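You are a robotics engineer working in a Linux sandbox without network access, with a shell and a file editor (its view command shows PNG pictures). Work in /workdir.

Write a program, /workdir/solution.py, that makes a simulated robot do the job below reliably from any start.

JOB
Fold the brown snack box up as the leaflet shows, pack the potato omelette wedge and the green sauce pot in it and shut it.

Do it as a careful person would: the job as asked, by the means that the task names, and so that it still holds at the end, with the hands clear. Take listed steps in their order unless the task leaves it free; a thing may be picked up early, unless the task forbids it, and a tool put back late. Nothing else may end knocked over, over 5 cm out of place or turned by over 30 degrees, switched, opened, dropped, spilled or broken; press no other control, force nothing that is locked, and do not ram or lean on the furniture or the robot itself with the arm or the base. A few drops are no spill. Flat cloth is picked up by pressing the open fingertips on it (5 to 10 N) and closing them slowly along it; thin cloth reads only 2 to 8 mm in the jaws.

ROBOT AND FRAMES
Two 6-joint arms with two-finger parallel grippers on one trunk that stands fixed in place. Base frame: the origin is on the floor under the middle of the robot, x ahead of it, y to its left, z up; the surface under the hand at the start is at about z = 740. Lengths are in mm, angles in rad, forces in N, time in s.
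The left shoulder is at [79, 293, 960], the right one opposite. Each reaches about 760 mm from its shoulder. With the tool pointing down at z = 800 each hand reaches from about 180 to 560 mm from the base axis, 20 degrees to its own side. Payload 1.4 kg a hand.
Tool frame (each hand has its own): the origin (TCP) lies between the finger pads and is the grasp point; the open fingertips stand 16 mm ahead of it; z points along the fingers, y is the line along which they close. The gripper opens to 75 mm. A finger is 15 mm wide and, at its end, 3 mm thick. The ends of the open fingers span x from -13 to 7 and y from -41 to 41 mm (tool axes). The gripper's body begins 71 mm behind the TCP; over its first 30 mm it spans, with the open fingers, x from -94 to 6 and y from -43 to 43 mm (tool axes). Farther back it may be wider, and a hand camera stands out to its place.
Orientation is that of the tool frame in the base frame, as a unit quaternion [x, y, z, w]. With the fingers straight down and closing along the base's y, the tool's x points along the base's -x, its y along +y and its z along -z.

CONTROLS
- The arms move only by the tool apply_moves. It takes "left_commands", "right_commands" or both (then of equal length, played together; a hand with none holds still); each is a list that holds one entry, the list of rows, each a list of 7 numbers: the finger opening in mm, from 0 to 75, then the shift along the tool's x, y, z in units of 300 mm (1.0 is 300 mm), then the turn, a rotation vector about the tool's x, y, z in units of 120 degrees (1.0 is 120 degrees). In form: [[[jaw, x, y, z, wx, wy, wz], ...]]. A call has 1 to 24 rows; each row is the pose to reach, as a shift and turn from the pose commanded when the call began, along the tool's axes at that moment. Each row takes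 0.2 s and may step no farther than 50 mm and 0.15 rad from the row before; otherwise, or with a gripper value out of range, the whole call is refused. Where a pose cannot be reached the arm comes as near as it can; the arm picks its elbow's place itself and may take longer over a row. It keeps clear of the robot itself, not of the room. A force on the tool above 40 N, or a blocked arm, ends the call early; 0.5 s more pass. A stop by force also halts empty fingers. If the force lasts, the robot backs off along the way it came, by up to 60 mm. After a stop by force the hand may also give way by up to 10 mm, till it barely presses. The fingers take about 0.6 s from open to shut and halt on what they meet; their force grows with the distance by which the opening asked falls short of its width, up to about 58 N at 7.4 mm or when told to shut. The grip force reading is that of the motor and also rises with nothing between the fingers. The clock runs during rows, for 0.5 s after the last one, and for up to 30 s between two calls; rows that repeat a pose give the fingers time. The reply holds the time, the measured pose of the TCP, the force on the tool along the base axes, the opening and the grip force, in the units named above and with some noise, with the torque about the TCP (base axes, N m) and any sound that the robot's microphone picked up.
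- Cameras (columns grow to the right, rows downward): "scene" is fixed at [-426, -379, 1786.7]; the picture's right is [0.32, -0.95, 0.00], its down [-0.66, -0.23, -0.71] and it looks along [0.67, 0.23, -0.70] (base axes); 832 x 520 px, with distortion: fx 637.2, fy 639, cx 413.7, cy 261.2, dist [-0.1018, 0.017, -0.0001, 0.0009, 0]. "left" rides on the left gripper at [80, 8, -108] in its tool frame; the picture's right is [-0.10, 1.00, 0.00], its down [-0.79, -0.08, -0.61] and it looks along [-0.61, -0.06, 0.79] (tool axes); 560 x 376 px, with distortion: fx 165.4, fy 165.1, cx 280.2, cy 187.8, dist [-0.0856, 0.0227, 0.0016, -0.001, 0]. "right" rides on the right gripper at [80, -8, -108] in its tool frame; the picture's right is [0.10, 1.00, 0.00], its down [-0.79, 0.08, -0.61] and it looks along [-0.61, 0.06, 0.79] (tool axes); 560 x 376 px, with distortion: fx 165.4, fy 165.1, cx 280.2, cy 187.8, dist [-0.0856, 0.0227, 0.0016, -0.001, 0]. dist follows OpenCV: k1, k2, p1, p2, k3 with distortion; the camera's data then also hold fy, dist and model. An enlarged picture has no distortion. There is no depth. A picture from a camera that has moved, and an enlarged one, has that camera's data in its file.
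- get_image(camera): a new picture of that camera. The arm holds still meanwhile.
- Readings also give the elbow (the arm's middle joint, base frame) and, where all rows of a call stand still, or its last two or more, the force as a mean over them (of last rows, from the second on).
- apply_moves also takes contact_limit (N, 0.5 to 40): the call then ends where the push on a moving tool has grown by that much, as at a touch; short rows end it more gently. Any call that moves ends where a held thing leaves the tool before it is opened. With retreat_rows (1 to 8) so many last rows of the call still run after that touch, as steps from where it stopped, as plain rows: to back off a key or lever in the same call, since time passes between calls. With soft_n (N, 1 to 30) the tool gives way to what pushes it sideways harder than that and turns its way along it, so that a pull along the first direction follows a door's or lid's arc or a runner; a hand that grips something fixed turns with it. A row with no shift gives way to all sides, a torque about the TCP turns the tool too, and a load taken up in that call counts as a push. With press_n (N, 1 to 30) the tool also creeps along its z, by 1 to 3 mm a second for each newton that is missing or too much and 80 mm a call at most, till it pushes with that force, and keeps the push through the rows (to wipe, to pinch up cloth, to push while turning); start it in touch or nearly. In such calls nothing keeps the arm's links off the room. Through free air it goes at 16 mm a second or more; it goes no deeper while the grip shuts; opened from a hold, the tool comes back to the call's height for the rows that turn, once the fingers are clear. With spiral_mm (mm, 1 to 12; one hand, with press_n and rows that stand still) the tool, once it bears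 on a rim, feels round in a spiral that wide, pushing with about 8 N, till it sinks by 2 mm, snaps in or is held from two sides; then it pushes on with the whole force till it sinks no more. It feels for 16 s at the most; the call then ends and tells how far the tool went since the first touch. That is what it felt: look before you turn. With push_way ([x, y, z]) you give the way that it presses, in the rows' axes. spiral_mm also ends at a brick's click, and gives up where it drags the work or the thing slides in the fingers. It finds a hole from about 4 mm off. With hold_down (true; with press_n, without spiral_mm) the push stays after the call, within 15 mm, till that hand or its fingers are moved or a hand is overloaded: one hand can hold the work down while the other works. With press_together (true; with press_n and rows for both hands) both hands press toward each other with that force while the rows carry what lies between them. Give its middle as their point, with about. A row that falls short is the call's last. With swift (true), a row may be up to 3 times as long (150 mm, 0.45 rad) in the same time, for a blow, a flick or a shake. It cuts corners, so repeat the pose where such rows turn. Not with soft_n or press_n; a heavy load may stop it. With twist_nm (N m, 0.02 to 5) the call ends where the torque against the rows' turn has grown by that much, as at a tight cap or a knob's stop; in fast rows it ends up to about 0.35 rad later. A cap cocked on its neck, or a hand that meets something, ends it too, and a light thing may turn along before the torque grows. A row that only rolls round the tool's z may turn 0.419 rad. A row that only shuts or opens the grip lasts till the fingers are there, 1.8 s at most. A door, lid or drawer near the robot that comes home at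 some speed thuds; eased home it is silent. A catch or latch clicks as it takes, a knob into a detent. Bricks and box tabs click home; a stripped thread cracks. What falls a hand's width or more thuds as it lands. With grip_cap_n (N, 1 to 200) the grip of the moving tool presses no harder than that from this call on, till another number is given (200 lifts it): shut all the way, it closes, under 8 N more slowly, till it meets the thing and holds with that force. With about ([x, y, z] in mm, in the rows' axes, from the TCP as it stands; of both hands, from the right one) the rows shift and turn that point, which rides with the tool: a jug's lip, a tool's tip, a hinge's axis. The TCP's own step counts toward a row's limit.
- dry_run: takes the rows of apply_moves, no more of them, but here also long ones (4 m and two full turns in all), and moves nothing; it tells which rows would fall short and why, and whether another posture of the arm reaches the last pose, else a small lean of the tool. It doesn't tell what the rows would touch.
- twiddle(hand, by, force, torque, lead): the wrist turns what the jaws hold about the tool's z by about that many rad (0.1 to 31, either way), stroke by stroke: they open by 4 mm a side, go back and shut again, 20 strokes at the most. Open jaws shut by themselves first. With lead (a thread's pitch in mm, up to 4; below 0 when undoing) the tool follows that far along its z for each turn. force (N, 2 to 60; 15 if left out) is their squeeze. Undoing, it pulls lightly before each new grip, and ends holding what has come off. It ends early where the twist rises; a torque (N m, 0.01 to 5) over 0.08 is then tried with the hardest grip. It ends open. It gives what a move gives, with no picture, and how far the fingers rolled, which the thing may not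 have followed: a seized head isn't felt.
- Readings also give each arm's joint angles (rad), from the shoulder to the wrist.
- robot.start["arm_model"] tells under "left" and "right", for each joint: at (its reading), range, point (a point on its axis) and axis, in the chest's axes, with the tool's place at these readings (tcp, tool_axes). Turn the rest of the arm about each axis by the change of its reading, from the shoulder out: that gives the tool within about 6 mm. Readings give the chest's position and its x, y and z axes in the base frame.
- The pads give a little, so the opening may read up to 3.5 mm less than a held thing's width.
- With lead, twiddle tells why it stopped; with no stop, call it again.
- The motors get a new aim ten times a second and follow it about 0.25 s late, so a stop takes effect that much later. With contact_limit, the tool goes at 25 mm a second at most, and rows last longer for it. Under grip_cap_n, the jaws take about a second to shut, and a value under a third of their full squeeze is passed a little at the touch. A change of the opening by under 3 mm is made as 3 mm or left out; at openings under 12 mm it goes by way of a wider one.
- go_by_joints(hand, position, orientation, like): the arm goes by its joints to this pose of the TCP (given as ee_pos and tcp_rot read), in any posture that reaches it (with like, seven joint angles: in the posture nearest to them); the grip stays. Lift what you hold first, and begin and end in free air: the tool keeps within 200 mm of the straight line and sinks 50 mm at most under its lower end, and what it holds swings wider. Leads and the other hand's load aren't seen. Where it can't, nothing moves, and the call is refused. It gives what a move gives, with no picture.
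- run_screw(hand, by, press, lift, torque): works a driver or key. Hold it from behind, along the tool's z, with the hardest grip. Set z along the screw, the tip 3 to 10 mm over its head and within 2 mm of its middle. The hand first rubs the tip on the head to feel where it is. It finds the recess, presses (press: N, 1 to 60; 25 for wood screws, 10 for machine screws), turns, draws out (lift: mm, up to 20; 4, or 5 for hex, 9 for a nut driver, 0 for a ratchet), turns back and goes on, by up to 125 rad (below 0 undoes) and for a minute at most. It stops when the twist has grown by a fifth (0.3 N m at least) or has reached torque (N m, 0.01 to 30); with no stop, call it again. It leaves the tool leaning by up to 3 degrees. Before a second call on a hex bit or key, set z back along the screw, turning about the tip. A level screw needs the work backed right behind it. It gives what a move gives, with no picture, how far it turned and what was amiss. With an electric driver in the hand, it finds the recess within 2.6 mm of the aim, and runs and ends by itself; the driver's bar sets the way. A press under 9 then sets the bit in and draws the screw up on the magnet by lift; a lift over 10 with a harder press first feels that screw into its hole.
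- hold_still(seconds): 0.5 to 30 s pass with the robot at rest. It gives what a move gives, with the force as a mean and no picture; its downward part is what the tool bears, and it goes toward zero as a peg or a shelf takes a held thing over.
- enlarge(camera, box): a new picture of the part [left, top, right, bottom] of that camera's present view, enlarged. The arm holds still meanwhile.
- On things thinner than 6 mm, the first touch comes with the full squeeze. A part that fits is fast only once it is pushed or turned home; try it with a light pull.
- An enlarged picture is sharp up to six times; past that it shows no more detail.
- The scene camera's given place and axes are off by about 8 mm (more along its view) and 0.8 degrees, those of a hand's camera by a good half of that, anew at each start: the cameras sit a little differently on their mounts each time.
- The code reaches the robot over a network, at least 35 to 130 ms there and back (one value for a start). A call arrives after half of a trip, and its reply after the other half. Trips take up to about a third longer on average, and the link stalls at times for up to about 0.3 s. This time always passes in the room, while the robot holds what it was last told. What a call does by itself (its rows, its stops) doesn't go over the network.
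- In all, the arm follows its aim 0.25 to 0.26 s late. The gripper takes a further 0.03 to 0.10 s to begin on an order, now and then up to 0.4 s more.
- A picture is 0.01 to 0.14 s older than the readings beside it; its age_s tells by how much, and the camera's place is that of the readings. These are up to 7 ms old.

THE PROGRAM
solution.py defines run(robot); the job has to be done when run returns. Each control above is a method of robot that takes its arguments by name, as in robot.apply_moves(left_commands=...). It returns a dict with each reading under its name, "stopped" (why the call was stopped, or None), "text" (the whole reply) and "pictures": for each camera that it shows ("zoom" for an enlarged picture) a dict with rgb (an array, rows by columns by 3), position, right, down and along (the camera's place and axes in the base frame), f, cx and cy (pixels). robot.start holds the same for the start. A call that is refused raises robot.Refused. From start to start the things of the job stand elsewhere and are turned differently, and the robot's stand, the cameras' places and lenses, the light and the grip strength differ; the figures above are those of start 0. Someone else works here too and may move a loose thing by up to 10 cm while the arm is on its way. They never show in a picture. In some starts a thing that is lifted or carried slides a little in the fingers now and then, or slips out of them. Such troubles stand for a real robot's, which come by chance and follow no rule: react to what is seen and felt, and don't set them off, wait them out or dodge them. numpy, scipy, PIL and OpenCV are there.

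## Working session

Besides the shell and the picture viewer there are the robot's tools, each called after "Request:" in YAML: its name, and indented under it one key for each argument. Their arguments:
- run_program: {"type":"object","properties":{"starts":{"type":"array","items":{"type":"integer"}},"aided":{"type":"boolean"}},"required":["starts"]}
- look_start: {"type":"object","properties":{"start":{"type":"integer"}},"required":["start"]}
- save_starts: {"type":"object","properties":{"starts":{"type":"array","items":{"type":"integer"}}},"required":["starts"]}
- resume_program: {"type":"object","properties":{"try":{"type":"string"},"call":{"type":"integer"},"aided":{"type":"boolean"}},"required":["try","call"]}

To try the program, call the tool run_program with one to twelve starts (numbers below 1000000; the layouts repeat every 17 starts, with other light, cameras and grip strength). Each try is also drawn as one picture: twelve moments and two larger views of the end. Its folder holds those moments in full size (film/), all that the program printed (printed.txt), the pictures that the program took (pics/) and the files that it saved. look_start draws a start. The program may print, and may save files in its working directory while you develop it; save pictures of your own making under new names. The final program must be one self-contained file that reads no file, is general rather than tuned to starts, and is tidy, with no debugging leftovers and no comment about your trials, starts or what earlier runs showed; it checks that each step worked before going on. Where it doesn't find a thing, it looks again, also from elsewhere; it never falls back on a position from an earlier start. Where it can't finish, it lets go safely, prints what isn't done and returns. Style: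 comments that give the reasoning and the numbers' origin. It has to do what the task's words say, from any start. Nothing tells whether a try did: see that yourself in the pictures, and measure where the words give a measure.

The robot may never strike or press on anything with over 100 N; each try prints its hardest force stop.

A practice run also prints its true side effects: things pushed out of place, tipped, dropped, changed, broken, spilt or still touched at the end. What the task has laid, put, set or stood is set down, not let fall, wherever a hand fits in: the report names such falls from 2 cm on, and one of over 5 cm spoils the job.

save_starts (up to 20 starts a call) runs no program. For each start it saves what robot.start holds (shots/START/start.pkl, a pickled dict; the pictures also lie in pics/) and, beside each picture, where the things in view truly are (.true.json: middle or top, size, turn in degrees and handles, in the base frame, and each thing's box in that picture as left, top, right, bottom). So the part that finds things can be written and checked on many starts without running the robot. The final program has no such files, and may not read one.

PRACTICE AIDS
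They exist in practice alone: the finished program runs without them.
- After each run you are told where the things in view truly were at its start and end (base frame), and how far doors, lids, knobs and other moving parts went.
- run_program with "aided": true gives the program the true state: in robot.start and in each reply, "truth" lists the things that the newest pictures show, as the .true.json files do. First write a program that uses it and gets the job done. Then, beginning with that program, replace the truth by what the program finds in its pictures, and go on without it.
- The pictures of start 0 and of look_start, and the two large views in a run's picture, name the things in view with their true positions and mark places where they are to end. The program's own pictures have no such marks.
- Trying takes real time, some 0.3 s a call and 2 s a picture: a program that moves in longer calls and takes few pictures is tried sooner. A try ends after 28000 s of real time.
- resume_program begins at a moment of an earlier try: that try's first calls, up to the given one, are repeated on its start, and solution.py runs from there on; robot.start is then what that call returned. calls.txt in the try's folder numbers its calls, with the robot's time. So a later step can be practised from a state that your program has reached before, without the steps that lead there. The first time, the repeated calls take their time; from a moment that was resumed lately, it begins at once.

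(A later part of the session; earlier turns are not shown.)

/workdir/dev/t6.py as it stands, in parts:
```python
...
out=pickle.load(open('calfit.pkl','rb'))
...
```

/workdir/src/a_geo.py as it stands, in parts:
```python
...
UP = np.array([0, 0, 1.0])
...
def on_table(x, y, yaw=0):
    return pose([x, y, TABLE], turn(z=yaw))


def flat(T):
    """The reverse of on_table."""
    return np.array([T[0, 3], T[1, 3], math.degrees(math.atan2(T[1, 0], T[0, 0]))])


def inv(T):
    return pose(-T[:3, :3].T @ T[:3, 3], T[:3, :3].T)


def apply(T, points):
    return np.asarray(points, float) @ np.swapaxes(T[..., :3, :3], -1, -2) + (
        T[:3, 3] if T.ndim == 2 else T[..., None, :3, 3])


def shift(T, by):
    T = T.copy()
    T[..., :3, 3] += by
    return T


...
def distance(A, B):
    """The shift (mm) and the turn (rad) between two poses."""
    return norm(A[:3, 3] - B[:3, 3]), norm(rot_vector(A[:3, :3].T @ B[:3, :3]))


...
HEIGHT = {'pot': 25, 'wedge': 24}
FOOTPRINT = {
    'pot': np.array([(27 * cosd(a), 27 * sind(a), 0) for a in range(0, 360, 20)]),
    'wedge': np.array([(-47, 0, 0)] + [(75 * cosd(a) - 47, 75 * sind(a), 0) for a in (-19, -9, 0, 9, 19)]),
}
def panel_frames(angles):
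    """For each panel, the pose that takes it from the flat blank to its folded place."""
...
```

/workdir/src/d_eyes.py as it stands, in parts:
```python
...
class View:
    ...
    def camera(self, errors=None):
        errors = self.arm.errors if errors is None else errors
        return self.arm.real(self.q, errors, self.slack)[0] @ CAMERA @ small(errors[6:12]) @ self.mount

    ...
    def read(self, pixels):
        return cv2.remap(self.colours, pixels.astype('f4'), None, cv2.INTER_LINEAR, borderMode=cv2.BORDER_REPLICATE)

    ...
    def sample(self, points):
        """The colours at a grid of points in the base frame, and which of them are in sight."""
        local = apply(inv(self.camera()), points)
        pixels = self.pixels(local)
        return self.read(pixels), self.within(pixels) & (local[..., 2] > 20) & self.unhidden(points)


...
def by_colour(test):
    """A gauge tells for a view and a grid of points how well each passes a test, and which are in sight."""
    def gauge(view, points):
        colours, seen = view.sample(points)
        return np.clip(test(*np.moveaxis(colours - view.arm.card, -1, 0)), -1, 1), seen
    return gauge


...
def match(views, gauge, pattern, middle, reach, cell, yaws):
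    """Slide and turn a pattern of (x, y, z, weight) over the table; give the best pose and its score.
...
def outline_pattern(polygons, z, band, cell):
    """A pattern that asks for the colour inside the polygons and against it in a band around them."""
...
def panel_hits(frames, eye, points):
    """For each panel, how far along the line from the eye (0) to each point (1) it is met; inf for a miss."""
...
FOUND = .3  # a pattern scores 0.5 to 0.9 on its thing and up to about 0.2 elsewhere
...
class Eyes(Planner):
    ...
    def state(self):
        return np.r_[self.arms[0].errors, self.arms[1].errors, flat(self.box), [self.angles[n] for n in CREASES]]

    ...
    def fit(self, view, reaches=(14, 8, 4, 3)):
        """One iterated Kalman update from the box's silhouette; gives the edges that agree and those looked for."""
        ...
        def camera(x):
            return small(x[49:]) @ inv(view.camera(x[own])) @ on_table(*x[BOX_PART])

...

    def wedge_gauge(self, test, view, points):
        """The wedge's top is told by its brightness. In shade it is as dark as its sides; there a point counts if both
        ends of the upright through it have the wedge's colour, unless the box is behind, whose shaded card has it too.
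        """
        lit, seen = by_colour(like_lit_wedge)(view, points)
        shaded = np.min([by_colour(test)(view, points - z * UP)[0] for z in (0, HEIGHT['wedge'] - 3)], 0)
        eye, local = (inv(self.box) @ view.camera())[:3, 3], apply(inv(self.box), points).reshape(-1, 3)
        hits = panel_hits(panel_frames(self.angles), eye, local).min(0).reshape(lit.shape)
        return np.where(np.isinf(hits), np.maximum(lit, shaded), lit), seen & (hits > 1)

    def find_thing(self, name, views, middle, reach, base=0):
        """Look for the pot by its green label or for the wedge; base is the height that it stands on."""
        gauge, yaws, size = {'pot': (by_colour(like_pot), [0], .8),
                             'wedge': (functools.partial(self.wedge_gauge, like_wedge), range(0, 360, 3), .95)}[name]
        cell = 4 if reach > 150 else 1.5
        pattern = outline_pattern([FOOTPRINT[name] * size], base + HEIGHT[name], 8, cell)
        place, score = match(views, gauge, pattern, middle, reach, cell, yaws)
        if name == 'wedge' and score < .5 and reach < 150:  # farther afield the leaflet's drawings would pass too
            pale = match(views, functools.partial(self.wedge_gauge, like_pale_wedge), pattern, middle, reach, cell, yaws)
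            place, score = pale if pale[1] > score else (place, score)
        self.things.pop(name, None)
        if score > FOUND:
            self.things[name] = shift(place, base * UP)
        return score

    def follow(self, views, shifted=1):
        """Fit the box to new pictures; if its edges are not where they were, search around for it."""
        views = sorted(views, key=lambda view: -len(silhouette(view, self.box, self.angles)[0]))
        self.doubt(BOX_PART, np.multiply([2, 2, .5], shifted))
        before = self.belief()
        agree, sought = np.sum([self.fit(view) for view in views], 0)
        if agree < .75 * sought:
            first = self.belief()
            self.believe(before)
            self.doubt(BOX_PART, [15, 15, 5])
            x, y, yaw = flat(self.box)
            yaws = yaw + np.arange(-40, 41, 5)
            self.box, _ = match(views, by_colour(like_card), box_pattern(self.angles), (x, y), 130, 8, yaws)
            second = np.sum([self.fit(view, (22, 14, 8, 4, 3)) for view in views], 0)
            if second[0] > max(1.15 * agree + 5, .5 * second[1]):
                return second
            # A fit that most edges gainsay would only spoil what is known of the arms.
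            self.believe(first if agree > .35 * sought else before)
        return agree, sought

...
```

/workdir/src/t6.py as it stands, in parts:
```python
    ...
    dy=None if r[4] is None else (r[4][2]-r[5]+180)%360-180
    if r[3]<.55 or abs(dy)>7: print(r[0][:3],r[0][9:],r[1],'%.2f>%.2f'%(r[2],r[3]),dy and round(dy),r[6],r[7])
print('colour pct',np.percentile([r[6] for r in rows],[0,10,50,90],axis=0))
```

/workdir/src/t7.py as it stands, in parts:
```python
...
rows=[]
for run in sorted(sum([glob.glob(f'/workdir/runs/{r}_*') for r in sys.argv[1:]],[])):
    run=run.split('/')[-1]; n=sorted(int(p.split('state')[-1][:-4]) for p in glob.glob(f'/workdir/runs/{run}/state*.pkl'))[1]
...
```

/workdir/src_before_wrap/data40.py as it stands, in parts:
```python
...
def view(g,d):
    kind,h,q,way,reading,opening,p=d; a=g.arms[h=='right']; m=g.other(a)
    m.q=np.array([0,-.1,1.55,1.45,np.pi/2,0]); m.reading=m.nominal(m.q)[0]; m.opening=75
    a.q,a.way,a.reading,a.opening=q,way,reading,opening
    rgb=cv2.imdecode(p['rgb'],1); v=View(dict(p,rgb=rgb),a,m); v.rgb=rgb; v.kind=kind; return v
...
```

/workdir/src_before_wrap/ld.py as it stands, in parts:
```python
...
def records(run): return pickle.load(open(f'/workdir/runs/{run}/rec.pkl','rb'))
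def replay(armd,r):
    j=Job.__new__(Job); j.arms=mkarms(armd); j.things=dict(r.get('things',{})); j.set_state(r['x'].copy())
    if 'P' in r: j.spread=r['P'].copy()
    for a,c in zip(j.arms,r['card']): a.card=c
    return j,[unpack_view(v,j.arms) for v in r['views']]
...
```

```bash
cd /workdir/src; cat f_hands.py
```

```text
# ------------------------------------------------------------------ looking, placing and carrying

# Where both arms reach the box most freely: x, y and yaw; and how far from there counts as one unit.
EASY_PLACE, EASY_RANGE = np.array([394, -63, -20]), np.array([45, 60, 22])
OVERLOOKS = (), (.45, 0, 1.3, 1.2), (.75, .1, 1.3, 1.48)  # postures, as for raised, that show the whole table
WIDTH = {'pot': 52, 'wedge': 46}  # between the pads


class Hands(Eyes):
    """What all the steps share: looks, presses, and making room."""

    def __init__(self, robot):
        super().__init__(robot)
        self.overview = []  # the last pictures of the whole table
        self.latched = self.pressed_home = False  # the front wall's tabs, and the lid
        self.packed = set()
        self.unsure = {}  # the creases that a step has begun on, with the range in which each may now be

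    def in_base(self, path):
        waypoints = [w if isinstance(w, tuple) else (w,) for w in path]
        return [(self.box @ w[0], *w[1:2], *(self.box[:3, :3] @ push for push in w[2:])) for w in waypoints]

    def move(self, arm, path, **options):
        """As go, for a path in the box frame."""
        self.go(arm, self.in_base(path), **options)

    def tips_in_box(self, arm):
        return apply(inv(self.box), arm.tips()[:3, 3])

    def survey(self):
        """Three pictures of the table from each hand, taken from above the leaflet's top."""
        self.overview = []
        for arm in self.arms:
            self.go_home(arm)
        for arm in self.arms:
            for joints in OVERLOOKS:
                self.travel(arm, self.raised(arm, *joints), 75)
                self.overview.append(self.snap(arm))
            self.go_home(arm)

    def seek(self, name):
        """Find a thing in the overview; failing that, in new pictures from nearer and from farther out."""
        if self.find_thing(name, self.overview, (520, 100), 340) > FOUND:
            return
        self.survey()
        views = list(self.overview)
        for arm in self.arms:
            for joints in ((-.4, .3, 1.1, 1.1), (.1, .5, .8, 1.3), (.5, .5, .8, 1.3)):
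                self.travel(arm, self.raised(arm, *joints), 75)
                views.append(self.snap(arm))
            self.go_home(arm)
        for some in [views] + [[view] for view in views]:
            if self.find_thing(name, some, (520, 100), 420) > FOUND:
                return
        raise Setback(f'the {name} is not to be seen')

    def calibrate(self, arm, count=9):
        """Picture the flat blank from postures that differ as much as can be: this shows the arm's errors."""
        chance, weights = np.random.default_rng(0), [2, 1, 1, 1.5, 1.5, 1]
        places = apply(self.box, chance.uniform([-150, -170, 85], [150, 170, 170], (2000, 3)))
        T = pose(places, ANY[chance.integers(len(ANY), size=len(places))])
        eye, (q, spare, _) = (T @ CAMERA)[:, :3, 3], arm.posture(T)
        target = eye + T[:, :3, 2] * ((TABLE - eye[:, 2]) / T[:, 2, 2])[:, None]
        good = (spare > 20) & (self.free_room(arm, T, 0) > 35) & (norm(target - self.box[:3, 3]) < 130)
        T, q, chosen = T[good], q[good] * weights, []
        while len(chosen) < min(count, len(q)):
            chosen.append(np.argmax(norm(q[:, None] - np.r_[q[chosen], [q.mean(0)]]).min(1)))
        while chosen:
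            nearest = chosen.pop(np.argmin(abs(q[chosen] - arm.q * weights).max(1)))
            self.travel(arm, T[nearest], 0)
            self.follow([self.snap(arm)], 0)
        self.go_home(arm)

    def viewpoints(self, arm, target, count):
        """Reachable poses all round a point in the box frame that have it in the free part of the picture."""
        chance = np.random.default_rng(0)
        R = ANY[chance.integers(len(ANY), size=1500)]
        # The fingers hide the picture's lower middle, so the point may lie up to 50 degrees to either side of them.
        rays = unit(np.c_[chance.uniform([-.55, -1.2], [-.12, 1.2], (len(R), 2)), np.ones(len(R))])
        eyes = target - (R @ rays[..., None])[..., 0] * chance.uniform(190, 330, (len(R), 1))
        T = pose(eyes - R @ CAMERA[:3, 3], R)
        T = T[(T[:, 2, 3] > 40) & (arm.posture(self.box @ T)[1] > 15)]
        room = np.minimum(self.room(arm, self.box @ T, 0), box_room(T, 0, self.angles))
        return self.box @ T[room > 28][:count]

    def inspect(self, ranges, count=2, arm=None):
        """Measure the creases named in ranges, whose angles may be anywhere from low to high.

        The pictures are taken from where the outline tells most about them, and up to two more if the fit is poor.
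        Only the given arm moves, if any is.
        """
        names, views, options = list(ranges), [], []
        panels = dict(zip(NAMES, panel_corners(self.angles)))
        target = np.mean([panels[name].mean(0) for name in ranges], 0)
        for seer in [arm] if arm else self.arms:
            T = self.viewpoints(seer, target, 50)
            for T in T[self.from_other(seer, T, 0) > 15] if arm else T:
                options.append((seer, T, self.telling(seer.view.moved(T), names)))
        known, before = np.eye(len(names)) / 8 ** 2, self.belief()
        while options and len(views) < count + 2:
            self.believe(before)
            worth = [np.linalg.slogdet(known + told)[1] / len(names) - .12 * abs(seer.posture(T)[0] - seer.q).max()
                     for seer, T, told in options]
            seer, T, told = options.pop(np.argmax(worth))
            known = known + told
            if not arm:
                self.go_home(self.other(seer))
            self.travel(seer, T, 0)
            views.append(self.snap(seer))
            options = [option for option in options if norm((option[1] @ CAMERA - T @ CAMERA)[:3, 3]) > 90]
            if len(views) >= count or not options:
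                agree, sought = self.measure(views, ranges)
                if agree > .62 * sought:
                    break
        self.unsure = {}

    def measure(self, views, ranges):
        # Back wall and lid make up for each other, so neither can be found alone.
        pair = {name: ranges[name] for name in OPEN if name in ranges}
        before, fits = self.belief(), []
        for scanning in (True, False, True, True):
            # A box that has shifted misleads the scan. So a poor fit is repeated from the angles that were expected,
            # and then scanned again from where the last fit put the box.
            box = self.box
            self.believe(before)
            if scanning:
                self.box = box
                for group in [pair] * bool(pair) + [{name: ranges[name]} for name in ranges if name not in pair]:
                    self.scan(views, group)
            self.doubt(ANGLE_PART, [min(8, np.ptp(ranges[name]) / 5) if name in ranges else .5 for name in CREASES])
            fits.append((*self.follow(views, 1 if scanning else 4), self.belief()))
            if fits[-1][0] > .8 * fits[-1][1]:
                break
        agree, sought, best = max(fits, key=lambda fit: 1.6 * fit[0] - .6 * fit[1])
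        self.believe(best)
        self.expect(**{name: np.clip(self.angles[name], low - 2, high + 2) for name, (low, high) in ranges.items()})
        return agree, sought

    def approach(self, arm, T, jaw):
        """Come to a stroke's first pose and look again, since the box may have been moved meanwhile."""
        before = self.box
        self.travel(arm, self.box @ T, jaw)
        agree, sought = self.follow([self.snap(arm)])
        if np.greater(distance(before, self.box), (14, .08)).any() or agree < .3 * sought - 10:
            raise Setback('the box is not where it was')

    def press(self, arm, path, jaw, force):
        self.approach(arm, path[0], jaw)
        T = path[1]
        # The last millimetres and the first newtons come slowly: a fingertip that lands at 30 mm/s strikes with 40 N.
        pushes = [(T, jaw, -push * UP) for push in (1, 2, 3, *np.linspace(4.5, force, 6))]
        self.move(arm, [shift(T, z * UP) for z in (20, 10, 7, 5, 3, 1.5, 0)] + pushes)
        # Under this push the arm bends, so that its readings put the fingertips up to 8 mm too low.
        if not -14 < self.tips_in_box(arm)[2] - T[2, 3] < 7:
            raise Setback(f'the {arm.name} fingertips did not come down on the card')

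    def let_up(self, arm):
        self.go(arm, [arm.aim, shift(arm.aim, 8 * UP)], hold=0)
        self.withdraw(arm)

    def grip_wall(self, arm, path):
        self.approach(arm, path[0], 32)
        self.move(arm, [path[2], (path[2], 0)], hold=5, grip_cap_n=25)
        if arm.opening > 12 or self.tips_in_box(arm)[2] > 52:
            raise Setback('the wall is not between the fingers')

    def let_go(self, arm, jaw=30):
        # A hand that has been held up short of its aim would go on pressing, and drag the box along as it leaves.
        if distance(arm.aim, arm.tips())[0] > 12:
            arm.aim = arm.tips()
        self.go(arm, [arm.aim], hold=0)
        self.go(arm, [(arm.aim, jaw)], hold=3, grip_cap_n=200)
        self.withdraw(arm)

    def best_plan(self, box, demand, **options):
        """A demand lists alternatives, each the arguments of plan; either arm may take the lead."""
        return max((self.plan(arm, box, *choice, **options) for choice in demand for arm in self.arms),
                   key=lambda plan: plan.merit)

    def arrange(self, *demands):
        """Bring the box to where all the demands can be met, clear things away, and plan the first demand."""
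        for moves in range(5):
            goal, _ = self.placement(demands, content=moves > 0 or not self.handles())
            stays = goal is self.box
            self.clear_way(goal, demands[0], 12 if stays or self.handles() else 28)  # a sliding blank may turn a little
            if stays:
                break
            self.drag(goal)
        plan = self.best_plan(self.box, demands[0], ignore=self.packed)
        if plan.room < -8:
            raise Setback('there is no room for the hands')
        if len(plan.paths) == 1:
            self.go_home(self.other(plan.arm))
        return plan

    def clear_way(self, goal, demand, margin):
        """Park the things that the box would meet on its way to the goal, or the hands when it is there."""
        on_the_way = [between(self.box, goal, part) for part in np.linspace(0, 1, 6)]
        for name in sorted(set(self.things) - self.packed):
            footprint = apply(self.things[name], FOOTPRINT[name])
            without, beside = (self.best_plan(goal, demand, ignore=set(self.things) - there, effort=1).room
                               for there in (set(), {name}))
            if self.from_card(footprint, on_the_way).min() < margin or beside < min(without, 6) - 3:
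                self.park(name, on_the_way)

    def handles(self):
        """The walls by which the box can be towed; a lid that is nearly down covers them."""
        walls = [name for name in ('wall+', 'wall-') if 75 < self.angles[name] < 110] + ['front'] * self.latched
        return walls if slope(self.angles) < 140 else []

    def from_card(self, points, boxes):
        """The least distance of points from any panel, with the box at any of these poses."""
        return np.min([panel_distance(name, box @ frame, points)
                       for box in boxes for name, frame in panel_frames(self.angles).items()], 0)

    def box_fits(self, boxes):
        """The room that the box has at these poses: off the leaflet and the beam, with its weight on the table."""
        blank = np.c_[EDGES[::6, 2:4], 0 * EDGES[::6, 0]]
        points = apply(boxes, folded(panel_frames(self.angles), EDGE_PANEL[::6], blank))
        weight = apply(boxes, [(x, y, 0) for x in (-70, 70) for y in (-55, 55)] + [(0, -150, 0)])
        return np.minimum(np.minimum(self.leaflet_distance(points) - 18, beam_distance(points) - 10).min(-1),
                          self.inside_edge(weight).min(-1))

    def judge(self, box, first, *later):
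        """The merit and room of demands with the box at that pose, things aside. For later ones it can still move."""
        plans = [self.best_plan(box, first, ignore=self.things, effort=1)]
        if plans[0].room < -25:
            return -999, plans[0].room
        plans += [self.best_plan(box, demand, ignore=self.things, effort=1) for demand in later]
        worst = 0 if self.handles() else -30
        return plans[0].merit + sum(max(plan.merit, worst) for plan in plans[1:]), min(plan.room for plan in plans)

    def placement(self, demands, content):
        """Where the box should lie, and the merit: where it is if that will do, else near the easy place."""
        now = flat(self.box)
        score, room = self.judge(self.box, *demands)
        remote = norm((now - EASY_PLACE) / EASY_RANGE)
        best, enough = (self.box, score - 2 * remote, room), 0
        if room >= 6 and (content or remote < 2.5) or self.latched and not self.handles():
            return best[:2]
        # With no wall to hold it by, the blank can be shifted but not turned.
        yaws = EASY_PLACE[2] + np.arange(-84, 85, 12) if self.handles() else now[2:]
        places = np.array([(*(EASY_PLACE[:2] + (x, y)), yaw)
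                           for x in range(-100, 200, 25) for y in range(-210, 240, 30) for yaw in yaws])
        poses = [np.array([on_table(*place) for place in now + (places - now) * part]) for part in (1, .75, .5, .25)]
        # The way there need be no clearer than where the box lies now.
        there, *on_the_way = map(self.box_fits, poses)
        good = (there > 0) & (np.min(on_the_way, 0) > min(self.box_fits(self.box), 0) - 3)
        cost = 2 * norm((places - EASY_PLACE) / EASY_RANGE) + 4
        cost += (.5 if self.handles() else 3) * norm((places - now) / EASY_RANGE)
        for k in np.flatnonzero(good)[np.argsort(cost[good])][:260]:
            score, room = self.judge(poses[0][k], *demands)
            if score - cost[k] > best[1]:
                best = poses[0][k], score - cost[k], room
            enough += best[2] >= 6
            if enough > 10:
                break
        return best[:2]

    def drag(self, goal):
        """Move the box toward a pose: by a wall if one stands, else under the open fingertips."""
        kinds = [(wall_handles(name, self.angles), True) for name in self.handles()]
        kinds += [(slides(self.angles), False)] * (not self.latched)
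        options = []
        for part, (strokes, firm), arm in itertools.product((1, .5, .25), kinds, self.arms):
            end = between(self.box, goal if firm else pose(goal[:3, 3], self.box[:3, :3]), part)
            T = np.array([between(self.box, end, k) for k in (0, .33, .67, 1)])[:, None, None] @ strokes.T
            q, spare, _ = arm.posture(T)
            room = np.minimum(spare, self.room(arm, T, strokes.jaw, self.packed)).min((0, 2)) - 12 * (not firm)
            if not firm:
                room = np.minimum(room, self.inside_edge(hand_points(COARSE[[0, 4]], T, 70)).min((0, 2, 3)) - 25)
            room = np.where(abs(np.diff(q, axis=0)).max((0, 2, 3)) > 2, -99, np.minimum(room, strokes.room))
            score = merit(room) - strokes.cost + 20 * part + 25 * firm - 99 * (room < -6)
            options.append((score.max(), arm, strokes.T[score.argmax()], end, firm))
        score, arm, path, end, firm = max(options, key=lambda option: option[0])
        if score < -50:
            raise Setback('no hand can move the box')
        self.go_home(self.other(arm))
        (self.tow if firm else self.slide)(arm, path, end)

    def tow(self, arm, path, end):
        self.grip_wall(arm, path)
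        start, grip = self.box, inv(self.box) @ arm.tips()
        self.go(arm, [end @ inv(self.box) @ arm.aim], step=12, twist=.05, hold=3)
        self.box = on_table(*flat(arm.tips() @ inv(grip)))
        self.doubt(BOX_PART, [4, 4, 2])
        self.things.update({name: self.box @ inv(start) @ self.things[name] for name in self.packed})
        self.let_go(arm)
        self.follow([self.snap(arm)])

    def slide(self, arm, path, end):
        self.press(arm, path, 70, 15)
        way, grip = end[:3, 3] - self.box[:3, 3], inv(self.box) @ arm.tips()
        # The soft arm is led by the table's friction, about a third of the push.
        push = 5 * unit(way) - 15 * UP
        self.go(arm, [(arm.aim, 70, push), (shift(arm.aim, way), 70, push)], step=10, hold=2)
        self.box = on_table(*flat(arm.tips() @ inv(grip)))
        self.doubt(BOX_PART, [15, 15, 6])
        arm.aim = shift(arm.aim, (arm.tips() - arm.aim)[:3, 3] * [1, 1, 0])
        self.go(arm, [(arm.aim, 70, -10 * UP)], hold=0)
        self.let_up(arm)
        near = self.snap(arm)
        self.travel(arm, self.raised(arm, *OVERLOOKS[1]), 75)
        self.follow([near, self.snap(arm)])

    def park(self, name, boxes):
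        """Set a thing aside, on this table and well clear of the box at all these poses."""
        grid = table_grid((520, 100), 240, 12)
        floor = cv2.dilate(agreement(self.overview, by_colour(like_floor), grid), np.ones((9, 9), 'u1'))
        spots = grid[floor < .3]
        clear = [self.from_card(spots, boxes + [on_table(*EASY_PLACE)]), 1.5 * self.inside_edge(spots),
                 self.leaflet_distance(spots)]
        clear += [norm(spots - place[:3, 3]) - 10 for other, place in self.things.items() if other != name]
        cost = .05 * norm(spots - [430, 170, TABLE]) - .25 * np.minimum(np.min(clear, 0), 115)
        cost[np.min(clear, 0) < 55] = np.inf
        best = []
        while len(best) < 16 and cost.min() < np.inf:
            best.append((cost.min(), spots[cost.argmin()]))
            cost[norm(spots - best[-1][1]) < 45] = np.inf
        places = np.array([inv(self.box) @ on_table(*spot[:2], yaw) for _, spot in best for yaw in range(0, 360, 45)])
        if not best or not self.carry(name, places, np.repeat([cost for cost, _ in best], 8)):
            self.rake(name)

    def rake(self, name):
        """Draw a thing that no hand can grasp toward a shoulder."""
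        place, options = self.things[name], []
        for arm, length, angle in itertools.product(self.arms, (70, 35), range(-60, 61, 15)):
            way = length * turn(z=angle) @ unit((arm.points[0] - place[:3, 3]) * [1, 1, 0])
            track = place[:3, 3] + np.outer([.5, 1], way)
            clear = [self.from_card(track, [self.box]), self.leaflet_distance(track)]
            clear += [norm(track - T[:3, 3]) - 35 for other, T in self.things.items() if other != name]
            if np.min(clear) > 45:
                strokes = rakes(name, inv(self.box) @ place, way @ self.box[:3, :3], self.angles)
                (k, *_), (room, *_), (score, *_) = self.rate(arm, strokes, self.box, (name,))
                options.append((score + .2 * length * cosd(angle), room, arm, strokes.T[k], way))
        _, room, arm, path, way = max(options, key=lambda option: option[0], default=(0, -99, None, None, None))
        if room < -5:
            raise Setback(f'no hand can reach the {name}')
        self.go_home(self.other(arm))
        self.travel(arm, self.box @ path[0], 0)
        self.check_thing(name, arm)
        path = shift(self.box @ path, self.things[name][:3, 3] - place[:3, 3])
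        # A push of 1 N keeps the fingers down behind it, and leaves no dent.
        push = .7 * unit(way) - UP
        self.go(arm, [shift(path[1], 15 * UP), path[1], (path[1], 0, push), (path[2], 0, push), *path[2:]], step=8)
        self.find_thing(name, [self.snap(arm)], place[:3, 3] + way / 2, 120)
        raise Setback(f'the {name} had to be drawn nearer first')

    def check_thing(self, name, arm, farther=None):
        """It may have been moved while the arm was on its way.

        Close by, a finger or glare may hide part of it; so a doubtful look is repeated from the farther pose.
        """
        place = self.things[name]
        score = self.find_thing(name, [self.snap(arm)], place[:3, 3], 120, place[2, 3] - TABLE)
        if score < 2 * FOUND and farther is not None:
            self.things[name] = place
            self.go(arm, [farther], step=15)
            return self.check_thing(name, arm)
        if name not in self.things or np.greater(distance(place, self.things[name]), (14, .25)).any():
            raise Setback(f'the {name} is not where it was')

    def carry(self, name, places, cost):
        """Take a thing to the best of these places in the box frame; False where no hand can."""
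        def descents(T, jaw, **options):
            return Strokes([shift(T, z * UP) for z in np.linspace(0, height, 4)], jaw, [self.angles] * 4, **options)

        width, (G, effort) = WIDTH[name], grasps(name)
        height = 100 if self.angles['wall+'] > 20 else 50
        takes = descents(inv(self.box) @ self.things[name] @ G, min(width + 28, 75), cost=effort, tags=G)
        options = []
        for arm in self.arms:
            index, room, score = self.rate(arm, takes, self.box, (name,))
            # An arm at full stretch sags and jerks too much for a grip of a few newtons.
            good = (room > -3) & (arm.posture(self.box @ takes.T[index])[1].min(1) > 3)
            grips = np.array([takes.tags[k] for k in index[good]]).reshape(-1, 4, 4)
            if len(grips):
                puts = descents((places @ grips[:, None]).reshape(-1, 4, 4), width + 10,
                                cost=(cost - score[good, None]).ravel(),
                                tags=list(np.ndindex(len(grips), len(places))))
                (k, *_), (room, *_), (score, *_) = self.rate(arm, puts, self.box, (name,))
                if room > -3:
                    options.append((score, arm, grips[puts.tags[k][0]], places[puts.tags[k][1]]))
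        if not options:
            return False
        _, arm, grip, place = max(options, key=lambda option: option[0])
        self.go_home(self.other(arm))
        self.take_up(arm, name, grip, height)
        self.travel(arm, shift(self.box @ place @ grip, height * UP), pace=.5)
        self.set_down(arm, name, place, grip)
        return True

    def take_up(self, arm, name, grip, height):
        width, over = WIDTH[name], shift(self.things[name] @ grip, max(height, 70) * UP)
        self.travel(arm, over, min(width + 28, 75))
        for hover, farther in ((34, None), (0, over)):
            self.check_thing(name, arm, farther)
            self.go(arm, [shift(self.things[name] @ grip, hover * UP)], step=12)
        self.go(arm, [(arm.aim, width + 8)], hold=5, grip_cap_n=2)
        if name == 'wedge':
            self.close_softly(arm, width)
        else:
            self.go(arm, [(arm.aim, width - 10)], hold=6, grip_cap_n=7.5)
        # Empty fingers at rest read 0.2 N at most.
        if arm.squeeze < .6 or abs(arm.opening - width) > 8:
            raise Setback(f'the {name} is not between the fingers')
        taken = arm.aim
        self.load = arm, taken
        del self.things[name]
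        # A grip that will not hold should show it while the thing is still low. Under 1.5 N the wedge tips in it.
        self.go(arm, [shift(taken, 18 * UP)], step=4, hold=4)
        if arm.squeeze < 1.3:
            raise Setback(f'the {name} sits too loosely in the fingers')
        self.go(arm, [shift(taken, height * UP)], step=12)

    def close_softly(self, arm, width):
        """The wedge answers with 2 N per mm and dents at 7 N, and a grip that is capped by force overshoots by more.

        So the fingers feel for it a millimetre at a time. They step by 3 mm at least, so each try starts from wider.
        It asks for only 2.1 of those 3 mm: fingers that stop short of what was asked would squeeze on.
        """
        gap = width + 5
        for _ in range(12):
            if arm.squeeze > 2.4:
                return
            self.go(arm, [(arm.aim, gap + 5)] * 3 + [(arm.aim, gap)], hold=2, grip_cap_n=200)
            gap = arm.opening
            self.go(arm, [(arm.aim, gap - 2.1)], hold=3)
            gap -= .6 if arm.squeeze > 1 else 1

    def set_down(self, arm, name, place, grip):
        before = self.box
        self.follow([self.snap(arm)])
        if np.greater(distance(before, self.box), (14, .08)).any():
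            raise Setback('the box is not where it was')
        self.move(arm, [shift(place @ grip, 20 * UP)], step=15, hold=0)
        self.move(arm, [shift(place @ grip, -UP)], step=5, hold=2)
        self.release_load(arm)
        self.things[name] = self.box @ place
        if name == 'pot':  # it is round, and find_thing gives it no turn either
            self.things[name] = pose(self.things[name][:3, 3])

    def put_back(self):
        """However slack the grip has become, the fingers open only once they are down at the table again."""
        arm, taken = self.load
        if norm((arm.aim - taken)[:2, 3]) > 25:
            self.travel(arm, shift(taken, 100 * UP), pace=.5)
        with contextlib.suppress(Setback):  # a stop on the way down means that the table is reached
            self.go(arm, [shift(taken, 10 * UP)], step=12, hold=0)
            self.go(arm, [taken], step=4, hold=2)
        self.release_load(arm)

    def release_load(self, arm):
        arm.jaw = arm.opening + 10
        self.go(arm, [arm.aim], hold=3, grip_cap_n=200)
        self.load = None
        self.go(arm, [shift(arm.aim, 100 * UP)], step=15)
```

```bash
cd /workdir/src; sed -n 1,150p d_eyes.py; cat ld.py
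```

```text
# ------------------------------------------------------------------ pictures

def small(d):
    return pose(d[:3], rot(d[3:]))


def colours_of(rgb):
    """Yellowness, redness and brightness; the first two are ratios of the channels, which shade does not change."""
    red, green, blue = np.moveaxis(np.log(cv2.GaussianBlur(rgb.astype('f4'), (0, 0), .7) + 8), -1, 0)
    return np.dstack([2 * green - red - blue, red - green, green])


class View:
    """One picture of a hand camera, with the posture in which it was taken."""

    def __init__(self, picture, arm, mate):
        self.arm, self.q, self.slack = arm, arm.q.copy(), arm.slack(arm.q, arm.way)
        told = pose(picture['position'], nearest_rotation([picture[k] for k in ('right', 'down', 'along')]))
        self.mount = inv(arm.nominal(arm.q)[0] @ CAMERA) @ told
        self.focal = np.array([picture['f'], picture.get('fy', picture['f'])])
        self.centre = np.array([picture['cx'], picture['cy']]) - .5
        self.lens = picture.get('dist', np.zeros(5))
        self.size = np.array(picture['rgb'].shape[1::-1])
        self.colours = colours_of(picture['rgb'])
        # Spheres that stand for whatever of the robot may be in the way.
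        self.spheres = np.r_[hand_points(FINE, arm.tips(), arm.opening), arm_points(mate, mate.tips(), mate.opening)]
        self.radii = np.r_[FINE[:, 3] + 3, ARM_RADII + 15]

    def moved(self, T):
        """The view that this camera would have with the shut fingertips at that pose."""
        view = copy.copy(self)
        view.q, view.slack = self.arm.posture(T)[0], 0
        view.spheres, view.radii = hand_points(FINE, T, 0), FINE[:, 3] + 6
        return view

    def camera(self, errors=None):
        errors = self.arm.errors if errors is None else errors
        return self.arm.real(self.q, errors, self.slack)[0] @ CAMERA @ small(errors[6:12]) @ self.mount

    def pixels(self, points):
        """Project points given in the camera's axes."""
        x, y = np.moveaxis(np.clip(points[..., :2] / np.maximum(points[..., 2:], 1e-3), -2.6, 2.6), -1, 0)
        k1, k2, p1, p2, k3 = self.lens
        r = x * x + y * y
        scale = 1 + r * (k1 + r * (k2 + r * k3)) + 2 * (p1 * y + p2 * x)
        return np.stack([x * scale + p2 * r, y * scale + p1 * r], -1) * self.focal + self.centre

    def within(self, pixels, margin=2):
        return ((pixels > margin) & (pixels < self.size - 1 - margin)).all(-1)

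    def read(self, pixels):
        return cv2.remap(self.colours, pixels.astype('f4'), None, cv2.INTER_LINEAR, borderMode=cv2.BORDER_REPLICATE)

    def unhidden(self, points):
        """Whether the robot leaves the line of sight to these points free."""
        eye = self.camera()[:3, 3]
        rays, offsets = points - eye, self.spheres - eye
        along, length = unit(rays) @ offsets.T, norm(rays)[..., None]
        hit = (along > 0) & (along < length) & ((offsets ** 2).sum(1) - along ** 2 < self.radii ** 2)
        beam = [eye[0] + rays[..., 0] * np.clip((z - eye[2]) / (rays[..., 2] - 1e-9), 0, 1) for z in (793, 859)]
        return ~hit[..., norm(offsets) > 55].any(-1) & (np.minimum(*beam) > 176)

    def sample(self, points):
        """The colours at a grid of points in the base frame, and which of them are in sight."""
        local = apply(inv(self.camera()), points)
        pixels = self.pixels(local)
        return self.read(pixels), self.within(pixels) & (local[..., 2] > 20) & self.unhidden(points)


# Each of these turns yellowness and redness, relative to the card's, into 1 for yes and -1 for no.
def like_card(yellow, red, light):
    return 1.8 - np.maximum(abs(yellow) / .03, abs(red) / .05)


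def like_drawing(yellow, red, light):
    return (yellow + .06) / .025


def like_floor(yellow, red, light):
    return (red - yellow - .18) / .04


def like_pot(yellow, red, light):
    return np.minimum(yellow - .05, -.2 - red) / .08


def like_wedge(yellow, red, light, least=.11):
    return np.minimum(np.minimum(yellow + red - least, red - .03), (light + 1.3) / 3) / .05


def like_pale_wedge(yellow, red, light):
    """Yellow and red add up to -0.18 on the table and to 0.3 on the wedge, but to only 0.03 on its top in glare."""
    return like_wedge(yellow, red, light, -.05)


def like_lit_wedge(yellow, red, light):
    return np.minimum(like_wedge(yellow, red, light), (light + .55) / .15)


def by_colour(test):
    """A gauge tells for a view and a grid of points how well each passes a test, and which are in sight."""
    def gauge(view, points):
        colours, seen = view.sample(points)
        return np.clip(test(*np.moveaxis(colours - view.arm.card, -1, 0)), -1, 1), seen
    return gauge


def agreement(views, gauge, points):
    """The gauge's verdict on a grid of points, as a mean over the views that see them; 0 where none does."""
    verdicts, seen = np.swapaxes([gauge(view, points) for view in views], 0, 1)
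    return ((verdicts * seen).sum(0) / np.maximum(seen.sum(0), 1)).astype('f4')


def table_grid(middle, reach, cell):
    ticks = np.arange(-reach, reach + cell / 2, cell)
    return np.stack(np.meshgrid(middle[0] + ticks, middle[1] + ticks, [TABLE], indexing='ij'), -1)[:, :, 0]


def match(views, gauge, pattern, middle, reach, cell, yaws):
    """Slide and turn a pattern of (x, y, z, weight) over the table; give the best pose and its score.

    The score is 1 where all of the pattern is seen and agrees.
    """
    rim = math.ceil(norm(pattern[:, :2]).max() / cell)
    grid = table_grid(middle, cell * (reach // cell + rim), cell)
    levels = {z: agreement(views, gauge, grid + z * UP) for z in np.unique(pattern[:, 2])}
    best = None, -1
    for yaw in yaws:
        score = 0
        for z, level in levels.items():
            own, kernel = pattern[pattern[:, 2] == z], np.zeros((2 * rim + 1,) * 2, 'f4')
            np.add.at(kernel, tuple(np.rint(own[:, :3] @ turn(z=yaw)[:2].T / cell).astype(int).T + rim), own[:, 3])
            score = score + cv2.matchTemplate(level, kernel, cv2.TM_CCORR) / abs(pattern[:, 3]).sum()
        score = cv2.GaussianBlur(score, (3, 3), .7)
        if score.max() > best[1]:
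            peak = np.add(np.unravel_index(score.argmax(), score.shape), rim)
            best = on_table(*grid[tuple(peak)][:2], yaw), score.max()
    return best


def outline_pattern(polygons, z, band, cell):
    """A pattern that asks for the colour inside the polygons and against it in a band around them."""
    half = math.ceil((max(abs(p[:, :2]).max() for p in polygons) + band) / cell) + 1
    inside = np.zeros((2 * half + 1,) * 2, 'u1')
    for polygon in polygons:
        cv2.fillPoly(inside, [np.rint((polygon[:, 1::-1] / cell + half) * 16).astype(int)], 1, shift=4)
    outside = (cv2.distanceTransform(1 - inside, cv2.DIST_L2, 5) * cell <= band) & (inside == 0)
    cells = np.argwhere(inside | outside)
    return np.c_[(cells - half) * cell, np.full(len(cells), z), 2.0 * inside[tuple(cells.T)] - 1]
# offline access to a run's states and records
import sys,pickle,time,glob
for f in ('a_geo','b_arm','c_room','d_eyes','e_strokes','f_hands','g_job'): exec(compile(open(f'/workdir/src/{f}.py').read(),f+'.py','exec'))
np.set_printoptions(precision=2,suppress=True,linewidth=200)
def mkarms(ds):
    arms=[Arm.__new__(Arm) for _ in HANDS]
    for a,x in zip(arms,ds): a.__dict__.update(x)
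    return arms
def unpack_view(d,arms):
    v=View.__new__(View); v.__dict__.update(d); v.arm=arms[d['arm']=='right']; v.rgb=cv2.imdecode(d['png'],1); v.colours=colours_of(v.rgb); return v
def state(run,n):
    d=pickle.load(open(f'/workdir/runs/{run}/state{n}.pkl','rb')); j=Job.__new__(Job); arms=mkarms(d['arms'])
    j.__dict__.update(d,arms=arms,overview=[unpack_view(v,arms) for v in d['overview']]); [setattr(v.arm,'view',v) for v in j.overview]; return j
def records(run): return pickle.load(open(f'/workdir/runs/{run}/rec.pkl','rb'))
def replay(armd,r):
    j=Job.__new__(Job); j.arms=mkarms(armd); j.things=dict(r.get('things',{})); j.set_state(r['x'].copy())
    if 'P' in r: j.spread=r['P'].copy()
    for a,c in zip(j.arms,r['card']): a.card=c
    return j,[unpack_view(v,j.arms) for v in r['views']]
def draw(j,v,angles=None,scale=2):
    im=cv2.resize(np.clip(v.rgb*1.0,0,255).astype('u1')[...,::-1],None,fx=scale,fy=scale,interpolation=cv2.INTER_CUBIC); A=angles or j.angles
    P=apply(inv(v.camera())@j.box,folded(panel_frames(A),EDGE_PANEL,np.c_[EDGES[:,2:4],np.full(len(EDGES),.8)]))
    for p in v.pixels(P[P[:,2]>15]): cv2.circle(im,tuple(np.rint((p+.5)*scale).astype(int).tolist()),1,(255,0,0),-1)
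    for p in silhouette(v,j.box,A)[2]: cv2.circle(im,tuple(np.rint((p+.5)*scale).astype(int).tolist()),1,(0,0,255),-1)
    return im
```

```bash
cd /workdir/src; export OMP_NUM_THREADS=1; time python t6.py 082 081 073 067 080 2>&1 | tail -40
```

```text
160 score pct [0.17 0.58 0.65 0.73 0.79]
073 98 106 0.51>0.51 -109 [ 0.12  0.21 -0.59] 120
080 102 66 0.17>0.17 None [-0.12 -0.06 -0.09] 120
080 102 133 0.22>0.45 3 [-0.04  0.03  0.03] 120
080 38 102 0.52>0.52 2 [ 0.    0.11 -0.24] 120
082 133 353 0.50>0.50 -3 [ 0.12  0.24 -0.63] 120
colour pct [[-0.12 -0.06 -0.69]
 [ 0.02  0.11 -0.49]
 [ 0.16  0.18 -0.26]
 [ 0.24  0.22 -0.08]]
real	0m31.857s
user	0m28.019s
sys	0m3.728s
```

```bash
cd /workdir/src; export OMP_NUM_THREADS=1
cat > t9.py <<'E'
from ld import *
# all single-view looks for the pot
rows=[]
for run in sorted(sum([glob.glob(f'/workdir/runs/{r}_*') for r in sys.argv[1:]],[])):
    run=run.split('/')[-1]
    try: armd,R=records(run)
    except Exception: continue
    k=0
    for r in R:
        if r.get('thing')=='pot' and len(r['views'])==1 and r['args'][1]<=120:
            k+=1
            if k>6: break
            j,V=replay(armd,r); sc=j.find_thing('pot',V,*r['args'])
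            P=j.things.get('pot'); old=r['r']
            P0=P if P is not None else on_table(*r['args'][0][:2],0)
            col,seen=V[0].sample(apply(P0,np.array([[[x,y,25.] for x in(-15,-5,5,15)] for y in(-10,0,10)]))); c=np.median((col-V[0].arm.card).reshape(-1,3),0)
            rows.append((run,r['n'],old,sc,None if P is None else flat(P)[:2],r['args'][0][:2],c,r['args'][1]))
import os
pickle.dump(rows,open(os.environ.get('OUT','/tmp/p0.pkl'),'wb'))
print(len(rows),'score pct',np.percentile([r[3] for r in rows],[0,5,10,25,50]).round(2))
for r in rows:
    if r[3]<.55 or r[2]<.55: print(r[0][:3],r[0][9:],r[1],'%.2f>%.2f'%(r[2],r[3]),None if r[4] is None else (r[4]-r[5]).round(1),r[6],r[7])
print('colour pct',np.percentile([r[6] for r in rows],[0,10,50,90],axis=0))
E
time python t9.py 082 081 073 067 080 063; cat t7.py
```

```text
164 score pct [0.09 0.48 0.62 0.77 0.81]
063 56 319 0.42>0.42 [1.5 0. ] [ 0.26 -0.2  -0.32] 120
063 57 333 0.51>0.51 [1.5 1.5] [ 0.2  -0.22 -0.16] 120
063 61 334 0.50>0.50 [0.  1.5] [ 0.33 -0.23 -0.4 ] 120
067 81 347 0.54>0.54 [1.5 0. ] [ 0.34 -0.23 -0.26] 120
073 87 485 0.21>0.21 None [-0.01  0.07 -0.44] 100
073 90 303 0.39>0.39 [1.5 0. ] [ 0.46 -0.22 -0.57] 120
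073 91 350 0.09>0.09 None [ 0.24 -0.15 -0.32] 120
073 98 363 0.20>0.20 None [ 0.22 -0.16 -0.23] 120
081 124 326 0.52>0.52 [0. 0.] [ 0.46 -0.25 -0.4 ] 120
081 125 346 0.48>0.48 [ 0.  -1.5] [ 0.23 -0.21 -0.11] 120
081 142 432 0.22>0.22 None [ 0.23 -0.16 -0.3 ] 120
082 135 374 0.37>0.37 [ 1.5 -1.5] [ 0.3  -0.19 -0.43] 120
082 176 366 0.38>0.38 [-1.5  1.5] [ 0.27 -0.19 -0.39] 120
colour pct [[-0.01 -0.81 -0.57]
 [ 0.37 -0.73 -0.4 ]
 [ 0.79 -0.51 -0.22]
 [ 1.21 -0.26 -0.05]]
from ld import *
import os
# the wedge in the overview of each run's first state
rows=[]
for run in sorted(sum([glob.glob(f'/workdir/runs/{r}_*') for r in sys.argv[1:]],[])):
    run=run.split('/')[-1]; n=sorted(int(p.split('state')[-1][:-4]) for p in glob.glob(f'/workdir/runs/{run}/state*.pkl'))[1]
    j=state(run,n); old=j.things.get('wedge'); sc=j.find_thing('wedge',j.overview,(520,100),340); P=j.things.get('wedge')
    j2=[j.find_thing('wedge',j.overview,(520,y),200) for y in(-380,)]
    print(run[9:],'%.2f'%sc,None if P is None or old is None else '%.0f/%.0f'%(distance(P,old)[0],math.degrees(distance(P,old)[1])),'%.2f'%j2[0],end=' | ')
real	0m5.469s
user	0m4.071s
sys	0m0.934s
```

```bash
cd /workdir/src; export OMP_NUM_THREADS=1; python - <<'E'
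from ed import *
s=open('d_eyes.py').read()
a=s.index('    def find_thing'); b=s.index('    def follow')
s=s[:a]+'''    def find_thing(self, name, views, middle, reach, base=0):
        """Look for the pot by its green label or for the wedge; base is the height that it stands on.

        Glare washes the colours out. So in a near search a laxer test follows a poor match; farther afield that
        would pass the leaflet's drawings, and each camera is asked alone instead.
        """
        gauge, strict, lax, yaws, size = {
            'pot': (by_colour, like_pot, like_pale_pot, [0], .8),
            'wedge': (self.wedge_gauge, like_wedge, like_pale_wedge, range(0, 360, 3), .95)}[name]
        alone = [(strict, [view for view in views if view.arm is arm]) for arm in self.arms]
        cell, others = (4, alone) if reach > 150 else (1.5, [(lax, views)])
        pattern = outline_pattern([FOOTPRINT[name] * size], base + HEIGHT[name], 8, cell)
        fits = [match(views, gauge(strict), pattern, middle, reach, cell, yaws)]
        if fits[0][1] < .5:
            fits += [match(some, gauge(test), pattern, middle, reach, cell, yaws) for test, some in others if some]
        place, score = max(fits, key=lambda fit: fit[1])
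        self.things.pop(name, None)
        if score > FOUND:
            self.things[name] = shift(place, base * UP)
        return score

'''+s[b:]
a=s.index('    def wedge_gauge'); b=s.index('    def find_thing')
s=s[:a]+'''    def wedge_gauge(self, test):
        """The wedge's top is told by its brightness. In shade it is as dark as its sides; there a point counts if both
        ends of the upright through it have the wedge's colour, unless the box is behind, whose shaded card has it too.
        """
        def gauge(view, points):
            lit, seen = by_colour(like_lit_wedge)(view, points)
            shaded = np.min([by_colour(test)(view, points - z * UP)[0] for z in (0, HEIGHT['wedge'] - 3)], 0)
            eye, local = (inv(self.box) @ view.camera())[:3, 3], apply(inv(self.box), points).reshape(-1, 3)
            hits = panel_hits(panel_frames(self.angles), eye, local).min(0).reshape(lit.shape)
            return np.where(np.isinf(hits), np.maximum(lit, shaded), lit), seen & (hits > 1)
        return gauge

'''+s[b:]
s=s.replace('''def like_wedge(''','''def like_pale_pot(yellow, red, light):
    """In glare the label pales to 0 and -0.14; the table reads -0.12 and -0.06."""
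    return np.minimum((yellow - red) / .05, (-.07 - red) / .04)


def like_wedge(''',1)
open('d_eyes.py','w').write(s)
E
grep -n functools *.py | head; sed -i '/^import functools$/d' a_geo.py
python t9.py 082 081 073 067 080 063; python t6.py 082 081 073 067 080; python t7.py 082 081 073; echo; python - <<'E'
from ld import *
for run in sorted(sum([glob.glob(f'/workdir/runs/{r}_*') for r in ('082','081','073')],[])):
    run=run.split('/')[-1]; n=sorted(int(p.split('state')[-1][:-4]) for p in glob.glob(f'/workdir/runs/{run}/state*.pkl'))[1]
    j=state(run,n); old=j.things.get('pot'); sc=j.find_thing('pot',j.overview,(520,100),340); P=j.things.get('pot')
    print(run[9:],'%.2f'%sc,None if P is None or old is None else '%.0f'%(distance(P,old)[0]),'%.2f'%j.find_thing('pot',j.overview,(520,-380),200),end=' | ')
E
```

```text
a_geo.py:11:import functools
164 score pct [0.38 0.56 0.62 0.77 0.81]
063 56 319 0.42>0.60 [0.  1.5] [ 0.26 -0.2  -0.32] 120
063 57 333 0.51>0.51 [1.5 1.5] [ 0.2  -0.22 -0.16] 120
063 61 334 0.50>0.50 [0.  1.5] [ 0.33 -0.23 -0.4 ] 120
067 81 347 0.54>0.54 [1.5 0. ] [ 0.34 -0.23 -0.26] 120
073 87 485 0.21>0.38 [-27.  15.] [-0.04 -0.14 -0.09] 100
073 90 303 0.39>0.61 [1.5 1.5] [ 0.42 -0.21 -0.56] 120
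073 91 350 0.09>0.55 [-3.   1.5] [ 0.18 -0.14 -0.3 ] 120
073 98 363 0.20>0.52 [ 7.5 -1.5] [ 0.18 -0.15 -0.16] 120
081 124 326 0.52>0.52 [0. 0.] [ 0.46 -0.25 -0.4 ] 120
081 125 346 0.48>0.50 [-4.5 -6. ] [ 0.19 -0.2  -0.14] 120
081 142 432 0.22>0.60 [-4.5  0. ] [ 0.2  -0.17 -0.29] 120
082 135 374 0.37>0.58 [ 0.  -1.5] [ 0.32 -0.18 -0.44] 120
082 176 366 0.38>0.57 [3. 0.] [ 0.23 -0.17 -0.34] 120
colour pct [[-0.04 -0.81 -0.56]
 [ 0.37 -0.73 -0.39]
 [ 0.79 -0.51 -0.21]
 [ 1.21 -0.26 -0.05]]
160 score pct [0.17 0.58 0.65 0.73 0.79]
073 98 106 0.51>0.51 -109 [ 0.12  0.21 -0.59] 120
080 102 66 0.17>0.17 None [-0.12 -0.06 -0.09] 120
080 102 133 0.22>0.45 3 [-0.04  0.03  0.03] 120
080 38 102 0.52>0.52 2 [ 0.    0.11 -0.24] 120
082 133 353 0.50>0.50 -3 [ 0.12  0.24 -0.63] 120
colour pct [[-0.12 -0.06 -0.69]
 [ 0.02  0.11 -0.49]
 [ 0.16  0.18 -0.26]
 [ 0.24  0.22 -0.08]]
85 0.53 0/0 0.34 | 86 0.61 0/0 0.33 | 87 0.63 0/0 0.15 | 88 0.59 0/0 0.27 | 90 0.62 0/0 0.35 | 91 0.65 4/0 0.33 | 94 0.61 0/0 0.26 | 96 0.62 0/0 0.34 | 97 0.65 0/0 0.29 | 98 0.54 0/0 0.24 | 119 0.57 0/0 0.42 | 124 0.62 0/0 0.34 | 125 0.57 0/0 0.34 | 129 0.54 0/0 0.20 | 136 0.61 0/3 0.42 | 142 0.57 0/0 0.40 | 153 0.53 0/0 0.37 | 159 0.51 0/0 0.42 | 120 0.58 0/0 0.28 | 121 0.64 0/0 -0.11 | 122 0.62 0/0 0.38 | 123 0.58 0/0 0.37 | 126 0.64 0/0 0.14 | 128 0.60 0/0 0.24 | 131 0.63 0/0 0.21 | 133 0.67 0/0 0.17 | 135 0.52 0/0 0.36 | 176 0.54 0/0 0.42 | 
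85 0.73 0 -0.16 | 86 0.69 0 -0.16 | 87 0.72 0 0.07 | 88 0.69 0 0.01 | 90 0.57 0 0.14 | 91 0.64 0 -0.16 | 94 0.55 0 -0.16 | 96 0.69 0 -0.16 | 97 0.72 0 0.14 | 98 0.62 0 -0.16 | 119 0.71 0 -0.16 | 124 0.67 4 0.11 | 125 0.51 0 -0.16 | 129 0.62 0 -0.16 | 136 0.71 0 -0.16 | 142 0.51 0 -0.16 | 153 0.69 0 -0.16 | 159 0.66 0 -0.15 | 120 0.68 0 -0.16 | 121 0.71 0 -0.16 | 122 0.71 0 0.18 | 123 0.72 0 -0.15 | 126 0.71 0 -0.16 | 128 0.59 0 -0.16 | 131 0.72 0 -0.16 | 133 0.68 0 -0.16 | 135 0.63 0 -0.16 | 176 0.64 0 -0.16 | 
```

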